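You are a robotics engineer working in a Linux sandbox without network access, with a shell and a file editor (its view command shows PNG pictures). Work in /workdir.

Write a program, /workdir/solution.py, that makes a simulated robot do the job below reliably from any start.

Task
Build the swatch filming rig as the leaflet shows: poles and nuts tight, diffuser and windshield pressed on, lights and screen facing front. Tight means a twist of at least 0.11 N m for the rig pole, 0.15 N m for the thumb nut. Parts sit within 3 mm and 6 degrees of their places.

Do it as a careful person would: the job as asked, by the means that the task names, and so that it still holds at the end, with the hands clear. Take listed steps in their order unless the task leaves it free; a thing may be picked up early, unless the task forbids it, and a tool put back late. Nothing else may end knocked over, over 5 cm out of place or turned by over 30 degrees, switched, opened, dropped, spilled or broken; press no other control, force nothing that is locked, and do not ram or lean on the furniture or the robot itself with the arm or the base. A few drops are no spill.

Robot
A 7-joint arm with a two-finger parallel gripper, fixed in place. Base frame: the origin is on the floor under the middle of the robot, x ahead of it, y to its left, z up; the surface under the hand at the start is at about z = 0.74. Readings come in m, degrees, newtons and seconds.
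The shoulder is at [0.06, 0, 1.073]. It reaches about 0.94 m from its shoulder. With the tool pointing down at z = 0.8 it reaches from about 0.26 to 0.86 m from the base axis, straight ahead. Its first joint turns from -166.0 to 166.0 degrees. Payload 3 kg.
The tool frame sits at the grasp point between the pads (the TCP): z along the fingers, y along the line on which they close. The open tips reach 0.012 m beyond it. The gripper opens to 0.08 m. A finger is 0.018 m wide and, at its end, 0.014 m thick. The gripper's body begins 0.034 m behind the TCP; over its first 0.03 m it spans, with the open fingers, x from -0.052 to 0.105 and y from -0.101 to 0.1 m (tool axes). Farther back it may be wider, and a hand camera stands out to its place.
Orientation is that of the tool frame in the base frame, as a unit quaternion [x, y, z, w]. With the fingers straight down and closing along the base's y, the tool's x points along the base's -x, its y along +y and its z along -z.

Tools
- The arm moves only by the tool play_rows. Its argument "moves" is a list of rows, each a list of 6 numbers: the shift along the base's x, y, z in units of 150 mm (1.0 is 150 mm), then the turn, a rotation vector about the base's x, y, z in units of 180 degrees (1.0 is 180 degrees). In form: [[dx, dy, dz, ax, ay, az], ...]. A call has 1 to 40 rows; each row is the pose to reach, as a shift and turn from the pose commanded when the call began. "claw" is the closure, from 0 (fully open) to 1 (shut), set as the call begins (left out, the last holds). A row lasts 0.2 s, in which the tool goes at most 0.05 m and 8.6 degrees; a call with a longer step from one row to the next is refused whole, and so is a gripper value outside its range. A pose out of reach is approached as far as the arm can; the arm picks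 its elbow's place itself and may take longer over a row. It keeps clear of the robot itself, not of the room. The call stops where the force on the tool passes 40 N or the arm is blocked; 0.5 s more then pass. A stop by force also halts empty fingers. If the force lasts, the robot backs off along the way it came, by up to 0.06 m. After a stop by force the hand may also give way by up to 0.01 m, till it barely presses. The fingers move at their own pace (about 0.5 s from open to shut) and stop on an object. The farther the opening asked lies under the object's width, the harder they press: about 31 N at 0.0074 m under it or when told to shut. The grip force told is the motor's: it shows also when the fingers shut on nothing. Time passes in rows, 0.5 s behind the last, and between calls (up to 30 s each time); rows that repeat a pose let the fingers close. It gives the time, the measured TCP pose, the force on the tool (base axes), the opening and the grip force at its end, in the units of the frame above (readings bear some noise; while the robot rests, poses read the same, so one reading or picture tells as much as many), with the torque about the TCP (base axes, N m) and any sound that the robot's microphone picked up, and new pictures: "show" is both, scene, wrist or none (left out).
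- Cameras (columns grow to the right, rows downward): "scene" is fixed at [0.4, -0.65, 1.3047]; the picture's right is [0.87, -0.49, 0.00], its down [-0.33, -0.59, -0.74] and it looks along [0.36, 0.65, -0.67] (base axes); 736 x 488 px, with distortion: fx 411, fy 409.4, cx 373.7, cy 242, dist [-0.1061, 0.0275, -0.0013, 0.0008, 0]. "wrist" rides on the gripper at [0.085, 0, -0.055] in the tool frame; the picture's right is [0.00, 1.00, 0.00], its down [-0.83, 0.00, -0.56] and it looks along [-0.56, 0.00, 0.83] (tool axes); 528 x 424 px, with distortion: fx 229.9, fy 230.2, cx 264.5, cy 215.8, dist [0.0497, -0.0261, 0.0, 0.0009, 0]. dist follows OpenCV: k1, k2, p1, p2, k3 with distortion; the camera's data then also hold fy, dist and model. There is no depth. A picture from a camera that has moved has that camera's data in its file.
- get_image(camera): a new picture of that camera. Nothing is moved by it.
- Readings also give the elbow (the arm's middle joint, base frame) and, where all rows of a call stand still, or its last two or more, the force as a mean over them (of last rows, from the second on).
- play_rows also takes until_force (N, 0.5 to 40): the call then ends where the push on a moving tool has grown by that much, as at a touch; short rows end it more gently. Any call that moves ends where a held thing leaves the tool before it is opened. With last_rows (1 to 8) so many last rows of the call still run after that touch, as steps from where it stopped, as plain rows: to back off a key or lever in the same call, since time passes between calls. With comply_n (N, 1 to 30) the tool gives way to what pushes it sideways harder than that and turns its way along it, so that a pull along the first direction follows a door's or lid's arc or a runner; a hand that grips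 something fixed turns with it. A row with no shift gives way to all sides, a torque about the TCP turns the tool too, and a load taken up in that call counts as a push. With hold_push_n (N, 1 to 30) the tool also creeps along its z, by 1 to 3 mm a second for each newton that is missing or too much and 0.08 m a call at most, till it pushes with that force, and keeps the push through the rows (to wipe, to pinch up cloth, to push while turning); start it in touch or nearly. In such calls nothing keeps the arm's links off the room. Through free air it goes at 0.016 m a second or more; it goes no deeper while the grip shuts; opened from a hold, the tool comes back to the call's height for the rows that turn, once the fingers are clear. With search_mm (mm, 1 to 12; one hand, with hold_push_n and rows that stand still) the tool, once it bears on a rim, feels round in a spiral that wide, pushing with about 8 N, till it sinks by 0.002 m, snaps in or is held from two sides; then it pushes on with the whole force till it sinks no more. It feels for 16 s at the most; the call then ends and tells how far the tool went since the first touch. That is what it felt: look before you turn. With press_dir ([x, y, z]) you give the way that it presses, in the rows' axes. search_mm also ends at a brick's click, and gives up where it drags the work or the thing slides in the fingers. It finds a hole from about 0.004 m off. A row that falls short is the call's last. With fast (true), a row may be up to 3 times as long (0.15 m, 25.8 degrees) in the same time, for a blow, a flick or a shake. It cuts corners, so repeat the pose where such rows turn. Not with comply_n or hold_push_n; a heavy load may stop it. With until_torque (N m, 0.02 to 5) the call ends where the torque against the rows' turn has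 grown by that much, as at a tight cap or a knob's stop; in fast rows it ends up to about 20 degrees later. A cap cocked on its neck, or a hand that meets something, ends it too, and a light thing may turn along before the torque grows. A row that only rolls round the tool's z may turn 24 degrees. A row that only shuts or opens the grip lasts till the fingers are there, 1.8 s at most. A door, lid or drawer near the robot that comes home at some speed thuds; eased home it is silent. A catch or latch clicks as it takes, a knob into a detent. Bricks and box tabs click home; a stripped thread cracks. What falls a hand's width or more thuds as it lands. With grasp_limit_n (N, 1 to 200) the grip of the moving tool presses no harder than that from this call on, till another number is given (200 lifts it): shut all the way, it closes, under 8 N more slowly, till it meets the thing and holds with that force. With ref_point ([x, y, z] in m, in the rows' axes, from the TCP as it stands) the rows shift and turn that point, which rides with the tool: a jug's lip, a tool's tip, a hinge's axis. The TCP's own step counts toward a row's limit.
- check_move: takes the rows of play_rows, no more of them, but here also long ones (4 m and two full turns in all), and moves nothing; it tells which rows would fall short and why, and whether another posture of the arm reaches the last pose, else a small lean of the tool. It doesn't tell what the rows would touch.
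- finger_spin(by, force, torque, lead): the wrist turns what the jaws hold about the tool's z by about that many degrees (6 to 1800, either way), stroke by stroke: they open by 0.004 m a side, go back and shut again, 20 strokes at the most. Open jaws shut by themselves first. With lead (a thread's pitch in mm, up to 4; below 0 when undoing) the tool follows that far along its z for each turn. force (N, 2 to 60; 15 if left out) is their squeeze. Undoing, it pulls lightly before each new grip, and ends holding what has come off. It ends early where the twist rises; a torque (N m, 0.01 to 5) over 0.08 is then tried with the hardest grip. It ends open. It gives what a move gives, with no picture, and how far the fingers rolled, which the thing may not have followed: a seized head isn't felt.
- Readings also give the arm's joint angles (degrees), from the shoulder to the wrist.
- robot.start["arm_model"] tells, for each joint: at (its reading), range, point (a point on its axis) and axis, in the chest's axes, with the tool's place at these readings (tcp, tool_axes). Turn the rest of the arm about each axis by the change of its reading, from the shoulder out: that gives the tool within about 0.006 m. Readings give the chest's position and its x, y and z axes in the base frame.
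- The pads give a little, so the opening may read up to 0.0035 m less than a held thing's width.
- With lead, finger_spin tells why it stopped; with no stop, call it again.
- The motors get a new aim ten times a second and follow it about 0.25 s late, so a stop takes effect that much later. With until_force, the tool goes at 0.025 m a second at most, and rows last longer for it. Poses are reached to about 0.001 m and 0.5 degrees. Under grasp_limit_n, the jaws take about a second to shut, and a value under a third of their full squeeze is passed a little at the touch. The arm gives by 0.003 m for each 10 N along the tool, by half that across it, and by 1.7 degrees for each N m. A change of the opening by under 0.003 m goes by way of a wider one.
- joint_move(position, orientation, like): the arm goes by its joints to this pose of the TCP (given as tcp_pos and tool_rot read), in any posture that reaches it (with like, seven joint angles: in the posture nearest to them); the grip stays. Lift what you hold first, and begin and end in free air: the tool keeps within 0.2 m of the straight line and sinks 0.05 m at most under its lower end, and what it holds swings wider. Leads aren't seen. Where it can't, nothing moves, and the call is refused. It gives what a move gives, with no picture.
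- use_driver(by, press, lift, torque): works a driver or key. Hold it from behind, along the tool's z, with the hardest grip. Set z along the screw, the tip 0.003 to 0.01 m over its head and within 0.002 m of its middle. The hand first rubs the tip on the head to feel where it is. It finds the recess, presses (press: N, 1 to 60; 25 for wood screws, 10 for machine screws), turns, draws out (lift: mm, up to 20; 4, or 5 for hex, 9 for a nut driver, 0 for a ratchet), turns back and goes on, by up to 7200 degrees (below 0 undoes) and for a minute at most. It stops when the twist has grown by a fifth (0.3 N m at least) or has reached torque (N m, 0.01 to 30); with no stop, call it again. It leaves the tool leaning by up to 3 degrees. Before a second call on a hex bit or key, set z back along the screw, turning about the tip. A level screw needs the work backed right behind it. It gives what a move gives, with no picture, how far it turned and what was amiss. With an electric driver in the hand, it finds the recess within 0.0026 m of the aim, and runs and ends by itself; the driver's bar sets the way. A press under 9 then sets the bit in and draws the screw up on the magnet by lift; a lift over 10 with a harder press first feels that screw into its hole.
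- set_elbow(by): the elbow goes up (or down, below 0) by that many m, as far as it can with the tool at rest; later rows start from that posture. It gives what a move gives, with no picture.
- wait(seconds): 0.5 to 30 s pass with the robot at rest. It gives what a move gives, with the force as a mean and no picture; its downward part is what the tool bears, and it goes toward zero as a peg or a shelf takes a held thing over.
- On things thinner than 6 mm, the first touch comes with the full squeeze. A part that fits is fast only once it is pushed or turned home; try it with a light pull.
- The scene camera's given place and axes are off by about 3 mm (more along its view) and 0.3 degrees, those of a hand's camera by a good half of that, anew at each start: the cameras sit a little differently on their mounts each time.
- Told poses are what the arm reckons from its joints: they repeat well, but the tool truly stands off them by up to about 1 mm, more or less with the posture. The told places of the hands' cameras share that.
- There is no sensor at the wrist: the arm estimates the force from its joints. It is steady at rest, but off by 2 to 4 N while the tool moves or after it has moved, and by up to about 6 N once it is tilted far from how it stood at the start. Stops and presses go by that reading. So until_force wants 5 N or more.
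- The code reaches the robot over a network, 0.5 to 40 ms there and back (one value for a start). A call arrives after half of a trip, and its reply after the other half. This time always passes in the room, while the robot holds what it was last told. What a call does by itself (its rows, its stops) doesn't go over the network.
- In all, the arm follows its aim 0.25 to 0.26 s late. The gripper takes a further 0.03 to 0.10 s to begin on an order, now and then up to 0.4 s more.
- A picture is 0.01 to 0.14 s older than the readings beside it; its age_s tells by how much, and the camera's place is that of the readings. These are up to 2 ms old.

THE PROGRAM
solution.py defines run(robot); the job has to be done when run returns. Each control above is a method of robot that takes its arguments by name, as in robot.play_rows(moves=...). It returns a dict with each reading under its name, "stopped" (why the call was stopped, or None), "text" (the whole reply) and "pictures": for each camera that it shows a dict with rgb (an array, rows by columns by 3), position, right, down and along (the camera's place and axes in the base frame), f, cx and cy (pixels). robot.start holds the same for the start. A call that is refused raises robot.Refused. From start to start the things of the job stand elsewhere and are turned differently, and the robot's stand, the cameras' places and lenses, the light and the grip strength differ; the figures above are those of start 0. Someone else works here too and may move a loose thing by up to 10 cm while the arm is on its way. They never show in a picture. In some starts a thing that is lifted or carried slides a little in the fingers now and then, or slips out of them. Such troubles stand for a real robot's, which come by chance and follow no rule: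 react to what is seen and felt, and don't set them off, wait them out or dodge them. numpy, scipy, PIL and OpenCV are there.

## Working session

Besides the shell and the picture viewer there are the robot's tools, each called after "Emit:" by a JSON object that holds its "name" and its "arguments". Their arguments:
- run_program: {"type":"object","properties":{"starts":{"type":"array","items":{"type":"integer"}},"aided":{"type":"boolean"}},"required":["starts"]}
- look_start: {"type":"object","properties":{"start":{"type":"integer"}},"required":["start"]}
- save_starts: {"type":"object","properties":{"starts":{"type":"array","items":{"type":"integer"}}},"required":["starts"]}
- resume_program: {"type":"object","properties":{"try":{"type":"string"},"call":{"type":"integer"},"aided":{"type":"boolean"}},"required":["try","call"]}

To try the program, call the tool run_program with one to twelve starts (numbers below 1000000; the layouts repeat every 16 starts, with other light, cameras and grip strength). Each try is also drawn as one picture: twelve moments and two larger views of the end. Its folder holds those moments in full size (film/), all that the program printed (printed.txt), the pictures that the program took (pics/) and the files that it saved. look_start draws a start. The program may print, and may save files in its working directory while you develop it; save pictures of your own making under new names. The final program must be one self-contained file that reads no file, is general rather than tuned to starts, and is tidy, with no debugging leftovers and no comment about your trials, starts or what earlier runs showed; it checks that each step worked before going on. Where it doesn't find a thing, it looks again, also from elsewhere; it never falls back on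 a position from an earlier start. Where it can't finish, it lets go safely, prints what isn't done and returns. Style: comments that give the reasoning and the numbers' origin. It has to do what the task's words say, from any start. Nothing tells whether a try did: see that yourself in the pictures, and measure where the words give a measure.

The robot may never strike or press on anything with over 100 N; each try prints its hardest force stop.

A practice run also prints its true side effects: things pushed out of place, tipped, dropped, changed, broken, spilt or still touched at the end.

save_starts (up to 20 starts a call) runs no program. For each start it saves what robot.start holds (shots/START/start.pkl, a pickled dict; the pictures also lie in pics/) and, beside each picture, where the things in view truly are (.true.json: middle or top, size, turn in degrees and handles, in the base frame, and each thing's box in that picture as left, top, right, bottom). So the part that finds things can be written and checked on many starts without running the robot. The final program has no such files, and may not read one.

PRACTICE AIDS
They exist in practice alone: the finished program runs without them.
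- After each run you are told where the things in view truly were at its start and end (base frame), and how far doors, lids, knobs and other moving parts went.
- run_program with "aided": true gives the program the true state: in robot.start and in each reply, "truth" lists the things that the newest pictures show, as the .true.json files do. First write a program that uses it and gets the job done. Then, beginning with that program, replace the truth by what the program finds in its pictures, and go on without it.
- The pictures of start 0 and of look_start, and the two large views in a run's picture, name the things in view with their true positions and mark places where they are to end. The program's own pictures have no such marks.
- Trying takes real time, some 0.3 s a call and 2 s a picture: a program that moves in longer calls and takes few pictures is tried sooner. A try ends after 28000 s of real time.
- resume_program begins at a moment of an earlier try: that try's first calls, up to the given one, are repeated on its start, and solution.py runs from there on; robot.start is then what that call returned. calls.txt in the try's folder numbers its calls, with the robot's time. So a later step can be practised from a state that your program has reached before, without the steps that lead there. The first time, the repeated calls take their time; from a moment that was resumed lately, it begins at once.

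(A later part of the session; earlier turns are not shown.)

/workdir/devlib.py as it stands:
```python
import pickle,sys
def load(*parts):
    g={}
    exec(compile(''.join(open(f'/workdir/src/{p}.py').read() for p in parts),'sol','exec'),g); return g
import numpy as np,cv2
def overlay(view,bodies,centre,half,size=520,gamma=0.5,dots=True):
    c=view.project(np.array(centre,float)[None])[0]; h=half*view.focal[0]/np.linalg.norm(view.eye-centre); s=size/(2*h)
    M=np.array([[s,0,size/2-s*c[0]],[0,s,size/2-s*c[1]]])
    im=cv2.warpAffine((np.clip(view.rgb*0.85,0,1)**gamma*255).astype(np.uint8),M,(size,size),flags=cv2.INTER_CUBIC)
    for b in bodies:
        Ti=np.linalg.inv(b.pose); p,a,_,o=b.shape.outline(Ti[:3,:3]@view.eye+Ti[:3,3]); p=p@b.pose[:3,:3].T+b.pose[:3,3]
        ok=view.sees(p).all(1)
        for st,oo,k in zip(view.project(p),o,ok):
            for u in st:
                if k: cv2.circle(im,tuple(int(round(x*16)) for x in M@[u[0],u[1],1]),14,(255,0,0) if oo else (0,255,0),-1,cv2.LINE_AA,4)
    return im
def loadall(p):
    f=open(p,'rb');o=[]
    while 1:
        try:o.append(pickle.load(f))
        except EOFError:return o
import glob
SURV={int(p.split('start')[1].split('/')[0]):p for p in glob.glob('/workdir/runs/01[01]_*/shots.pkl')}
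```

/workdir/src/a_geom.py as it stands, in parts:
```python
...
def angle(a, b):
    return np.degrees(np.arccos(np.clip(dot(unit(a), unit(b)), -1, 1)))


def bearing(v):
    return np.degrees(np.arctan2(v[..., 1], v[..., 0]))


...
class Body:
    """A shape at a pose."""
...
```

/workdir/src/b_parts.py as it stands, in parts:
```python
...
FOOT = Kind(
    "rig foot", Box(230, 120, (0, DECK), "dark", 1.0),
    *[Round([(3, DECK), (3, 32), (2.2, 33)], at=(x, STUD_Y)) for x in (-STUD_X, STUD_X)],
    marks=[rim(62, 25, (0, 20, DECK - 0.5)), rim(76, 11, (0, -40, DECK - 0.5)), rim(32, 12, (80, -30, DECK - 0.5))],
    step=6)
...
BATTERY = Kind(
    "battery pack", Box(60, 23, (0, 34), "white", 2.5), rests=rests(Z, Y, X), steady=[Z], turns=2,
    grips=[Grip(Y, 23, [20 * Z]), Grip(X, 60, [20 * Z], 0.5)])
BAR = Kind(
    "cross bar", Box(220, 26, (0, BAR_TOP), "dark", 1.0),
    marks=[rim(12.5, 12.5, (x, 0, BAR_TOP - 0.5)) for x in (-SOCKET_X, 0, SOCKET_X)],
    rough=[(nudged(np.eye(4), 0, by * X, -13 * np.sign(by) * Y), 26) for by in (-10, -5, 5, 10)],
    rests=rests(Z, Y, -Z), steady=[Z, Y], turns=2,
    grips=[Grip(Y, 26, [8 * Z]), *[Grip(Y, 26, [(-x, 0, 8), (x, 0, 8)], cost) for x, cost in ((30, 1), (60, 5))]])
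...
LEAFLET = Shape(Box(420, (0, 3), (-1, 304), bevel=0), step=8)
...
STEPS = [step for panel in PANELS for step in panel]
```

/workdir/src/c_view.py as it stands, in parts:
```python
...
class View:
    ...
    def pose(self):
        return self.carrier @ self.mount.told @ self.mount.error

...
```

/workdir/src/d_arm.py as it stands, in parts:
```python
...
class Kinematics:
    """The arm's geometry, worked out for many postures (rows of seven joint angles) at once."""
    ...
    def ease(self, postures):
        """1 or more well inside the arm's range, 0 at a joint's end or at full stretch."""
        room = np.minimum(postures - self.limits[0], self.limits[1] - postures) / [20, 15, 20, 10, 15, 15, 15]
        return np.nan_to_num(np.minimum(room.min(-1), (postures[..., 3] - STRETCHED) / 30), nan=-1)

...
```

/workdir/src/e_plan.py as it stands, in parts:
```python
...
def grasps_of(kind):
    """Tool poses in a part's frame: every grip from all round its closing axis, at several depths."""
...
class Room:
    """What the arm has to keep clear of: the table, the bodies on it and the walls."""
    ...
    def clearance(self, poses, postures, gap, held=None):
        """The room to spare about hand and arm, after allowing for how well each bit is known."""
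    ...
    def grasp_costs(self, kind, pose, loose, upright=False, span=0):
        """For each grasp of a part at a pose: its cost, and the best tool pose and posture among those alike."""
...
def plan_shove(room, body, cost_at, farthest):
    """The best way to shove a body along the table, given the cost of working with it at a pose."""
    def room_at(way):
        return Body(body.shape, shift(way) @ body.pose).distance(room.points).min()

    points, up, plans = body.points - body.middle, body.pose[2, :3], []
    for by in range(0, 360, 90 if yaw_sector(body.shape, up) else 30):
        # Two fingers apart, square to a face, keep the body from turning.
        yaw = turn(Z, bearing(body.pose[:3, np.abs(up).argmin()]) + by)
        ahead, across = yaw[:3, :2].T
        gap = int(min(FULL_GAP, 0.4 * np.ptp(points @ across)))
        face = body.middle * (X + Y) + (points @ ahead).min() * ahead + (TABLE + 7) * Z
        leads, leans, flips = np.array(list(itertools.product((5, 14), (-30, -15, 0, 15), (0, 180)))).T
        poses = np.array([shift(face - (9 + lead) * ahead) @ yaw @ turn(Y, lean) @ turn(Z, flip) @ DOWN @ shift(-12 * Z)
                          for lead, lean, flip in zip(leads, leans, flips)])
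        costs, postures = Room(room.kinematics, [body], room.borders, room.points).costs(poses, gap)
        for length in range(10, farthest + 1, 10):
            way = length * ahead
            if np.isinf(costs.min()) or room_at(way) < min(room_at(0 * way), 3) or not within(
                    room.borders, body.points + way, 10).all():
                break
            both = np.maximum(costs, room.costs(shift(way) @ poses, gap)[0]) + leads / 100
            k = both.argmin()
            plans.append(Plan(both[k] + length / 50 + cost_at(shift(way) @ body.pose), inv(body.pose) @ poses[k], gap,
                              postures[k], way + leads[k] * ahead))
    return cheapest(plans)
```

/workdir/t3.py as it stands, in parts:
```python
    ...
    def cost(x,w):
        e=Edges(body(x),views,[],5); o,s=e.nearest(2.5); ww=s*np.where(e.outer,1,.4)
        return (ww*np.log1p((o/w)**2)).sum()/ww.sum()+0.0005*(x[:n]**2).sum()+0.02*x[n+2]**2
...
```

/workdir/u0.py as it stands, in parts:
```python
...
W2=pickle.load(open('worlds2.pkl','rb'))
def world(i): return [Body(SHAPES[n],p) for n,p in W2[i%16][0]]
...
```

```bash
cd /workdir && sed -i 's/itertools.product((5, 14), (-30, -15, 0, 15), (0, 180))/itertools.product((5, 7, 10, 14), range(-30, 21, 10), (0, 180))/' src/e_plan.py && cat > v4.py <<'E'
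from u0 import *
for i,n in ((10,11),(3,7)):
    K=Kinematics(pickle.load(open(f'shots/{i}/start.pkl','rb'))); B=world(i); bo=W2[i][1]; foot=[b for b in B if b.shape is FOOT][0]
    for s in STEPS[:n]:
        p=[b for b in B if b.shape is s.kind and not hasattr(b,'done')][0]; p.pose=foot.pose@s.seat; p.done=1
    s=STEPS[n]; part=[b for b in B if b.shape is s.kind][0]; r=Room(K,[b for b in B if b is not part],bo)
    pl=r.grasp_costs(s.kind,foot.pose@s.seat,False); pk=r.grasp_costs(s.kind,part.pose,True); g=grasps_of(s.kind)
    print(bearing(foot.pose[:3,0]),pl[0].min(),pk[0].min())
    for k in list(np.argsort(pl[0])[:4])+list(np.argsort(pl[0]+pk[0])[:4]):
        print('%.1f %.1f'%(pl[0][k],pk[0][k]),'tilt %.0f %.0f'%(angle(pl[1][k][:3,2],-Z),angle(pk[1][k][:3,2],-Z)),pl[2][k].round(),K.ease(pl[2][k]).round(2),r.clearance(pl[1][[k]],pl[2][[k]],30),r.clearance(pk[1][[k]],pk[2][[k]],30),g.poses[k][:3,3],g.cost[k].round(1))
E
python3 v4.py; python3 v1.py 14
```

```text
119.99999999999999 1.2338964259165097 0.21864406727084876
1.2 inf tilt 38 52 [ 34.  35.   0.  78.   3. 104.   4.] 1.72 [13.89] [-126.86] [50.   -2.38 15.83] 1.0
1.5 inf tilt 38 52 [ 34.  34.   0.  79.   3. 104.   4.] 1.75 [10.24] [-133.11] [50.   -2.38 13.33] 0.3
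1.8 inf tilt 45 45 [ 34.  42.   0.  68.   3. 115.   4.] 1.37 [13.61] [-91.15] [50.   -2.12 16.12] 1.1
2.2 inf tilt 45 45 [ 34.  41.   0.  69.   3. 115.   4.] 1.41 [9.06] [-97.4] [50.   -2.12 13.62] 0.4
inf inf tilt 90 180 [0. 0. 0. 0. 0. 0. 0.] -0.89 [2.4] [-830.] [50.   0.   2.5] 0.1
inf inf tilt 90 180 [0. 0. 0. 0. 0. 0. 0.] -0.89 [2.4] [-830.] [50.   0.   2.5] 0.1
inf inf tilt 90 180 [0. 0. 0. 0. 0. 0. 0.] -0.89 [2.4] [-905.] [50.   0.  -0.5] 0.0
inf inf tilt 90 180 [0. 0. 0. 0. 0. 0. 0.] -0.89 [2.4] [-905.] [50.   0.  -0.5] 0.0
9.0 0.10371057518223872 7.4645388555944905
0.1 inf tilt 15 15 [-16. -10.  -0. 161.  -9.  43. -18.] 1.29 [25.] [-24.41] [ 0.   -0.78 39.9 ] 0.1
0.1 inf tilt 15 15 [-19. -10.   0. 160.   1.  45.   2.] 1.38 [25.] [-29.41] [ 0.67 -0.39 39.9 ] 0.1
0.1 inf tilt 15 15 [-19. -10.   0. 160.   1.  45.   2.] 1.38 [25.] [-18.32] [-0.67  0.39 39.9 ] 0.1
0.1 inf tilt 15 15 [-15. -12.  -0. 164. -19.  39. -37.] 1.0 [25.] [-17.8] [ 0.39 -0.67 39.9 ] 0.1
0.8 7.8 tilt 7 7 [-17. -16.  -0. 166.  -9.  35. -34.] 0.75 [25.] [2.89] [ 0.1  -0.38 47.97] 1.0
0.8 7.8 tilt 8 8 [-17. -16.  -0. 166.  -9.  35. -34.] 0.75 [25.] [2.89] [-0.1   0.38 47.97] 1.0
0.6 8.1 tilt 7 7 [-17. -15.  -0. 167.  -9.  35. -34.] 0.75 [25.] [2.89] [ 0.1  -0.38 45.47] 0.6
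0.6 8.1 tilt 8 8 [-17. -15.  -0. 167.  -9.  35. -34.] 0.75 [25.] [2.89] [-0.1   0.38 45.47] 0.6
14: studs [493, 475]  pack 0.0 pole 0.0 pole 0.0 bar inf nut 0.4 nut 1.1 ligh 0.3 micr 0.0 filt 1.5 wind 0.0 ligh 3.3 diff 3.5 remo 10.9r> 2.9 phon 1.9 65s
```

```bash
cd /workdir && sed -i 's/((10,11),(3,7))/((10,11),)/; s/r=Room(K,\[b for b in B if b is not part\],bo)/r=Room(K,[b for b in B if b is not part],bo); part.pose=shift(*r.free_spots(60)[0],740)/; s/list(np.argsort(pl\[0\])\[:4\])+list(np.argsort(pl\[0\]+pk\[0\])\[:4\])/[k for k in range(len(g.cost)) if 20<angle(g.poses[k][:3,2],-Z)<50 and g.poses[k][1,2]>0 and np.isfinite(min(pl[0][k],pk[0][k]))]/' v4.py && python3 v4.py; cat > v5.py <<'E'
from u0 import *
i=14;K=Kinematics(pickle.load(open(f'shots/{i}/start.pkl','rb'))); F,bo,cl=pickle.load(open(f'/tmp/found{i+16}.pkl','rb')); B=[b for b in world(i) if b.shape not in(LEAFLET,BATTERY)]+[Body(LEAFLET,p) for n,p in F if n=='LEAFLET']
bar=[b for b in B if b.shape is BAR][0]; r=Room(K,[b for b in B if b is not bar],bo)
def c(p): x=r.grasp_costs(BAR,p,True)[0].min(); print((p-bar.pose)[:2,3],x); return x
print(plan_shove(r,bar,c,80).cost,bar.middle,K.shoulder)
E
python3 v5.py
```

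```text
119.99999999999999 1.2338964259165097 0.18045048132132702
inf 0.5 tilt 112 22 [0. 0. 0. 0. 0. 0. 0.] -0.89 [8.73] [25.] [50.   -1.15 16.77] 0.8
inf 0.9 tilt 112 22 [0. 0. 0. 0. 0. 0. 0.] -0.89 [3.16] [25.] [50.   -1.15 16.77] 0.8
inf 1.3 tilt 120 30 [0. 0. 0. 0. 0. 0. 0.] -0.89 [7.69] [12.64] [50.  -1.5 16.6] 1.0
12.4 inf tilt 58 38 [  28.   51.    0.   60.   20.  124. -194.] 0.99 [0.7] [-57.98] [50.   -1.83 13.88] 0.3
11.7 inf tilt 58 38 [ 28.  51.   0.  60.  20. 124. -14.] 1.1 [0.7] [-58.48] [50.   -1.83 13.88] 0.3
8.5 4.3 tilt 65 38 [  14.   57.   22.   59.   15.  123. -195.] 0.93 [3.4] [4.52] [50.   -1.83 16.38] 1.0
8.3 inf tilt 65 38 [ 26.  55.   0.  57.  28. 126. -23.] 1.02 [3.4] [-52.23] [50.   -1.83 16.38] 1.0
2.9 inf tilt 45 45 [  34.   41.    0.   69.    3.  115. -176.] 1.4 [9.06] [-60.7] [50.   -2.12 13.62] 0.4
2.2 inf tilt 45 45 [ 34.  41.   0.  69.   3. 115.   4.] 1.41 [9.06] [-96.15] [50.   -2.12 13.62] 0.4
2.9 7.6 tilt 45 45 [  34.   42.    0.   68.    3.  115. -176.] 1.37 [11.4] [1.8] [50.   -2.12 16.12] 1.1
1.8 inf tilt 45 45 [ 34.  42.   0.  68.   3. 115.   4.] 1.37 [13.61] [-89.9] [50.   -2.12 16.12] 1.1
[ 9.99 -0.52] inf
[19.97 -1.05] inf
[-9.99  0.52] inf
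[-19.97   1.05] inf
[-29.96   1.57] inf
[-39.95   2.09] 4.67368941956497
[-49.93   2.62] 2.0172668663377906
[-59.92   3.14] 1.2670359593015763
[-69.9    3.66] 1.0785090123162373
[-79.89   4.19] 1.0785090123162373
inf [ 783. -191.  748.] [  60.    -0.1 1073. ]
```

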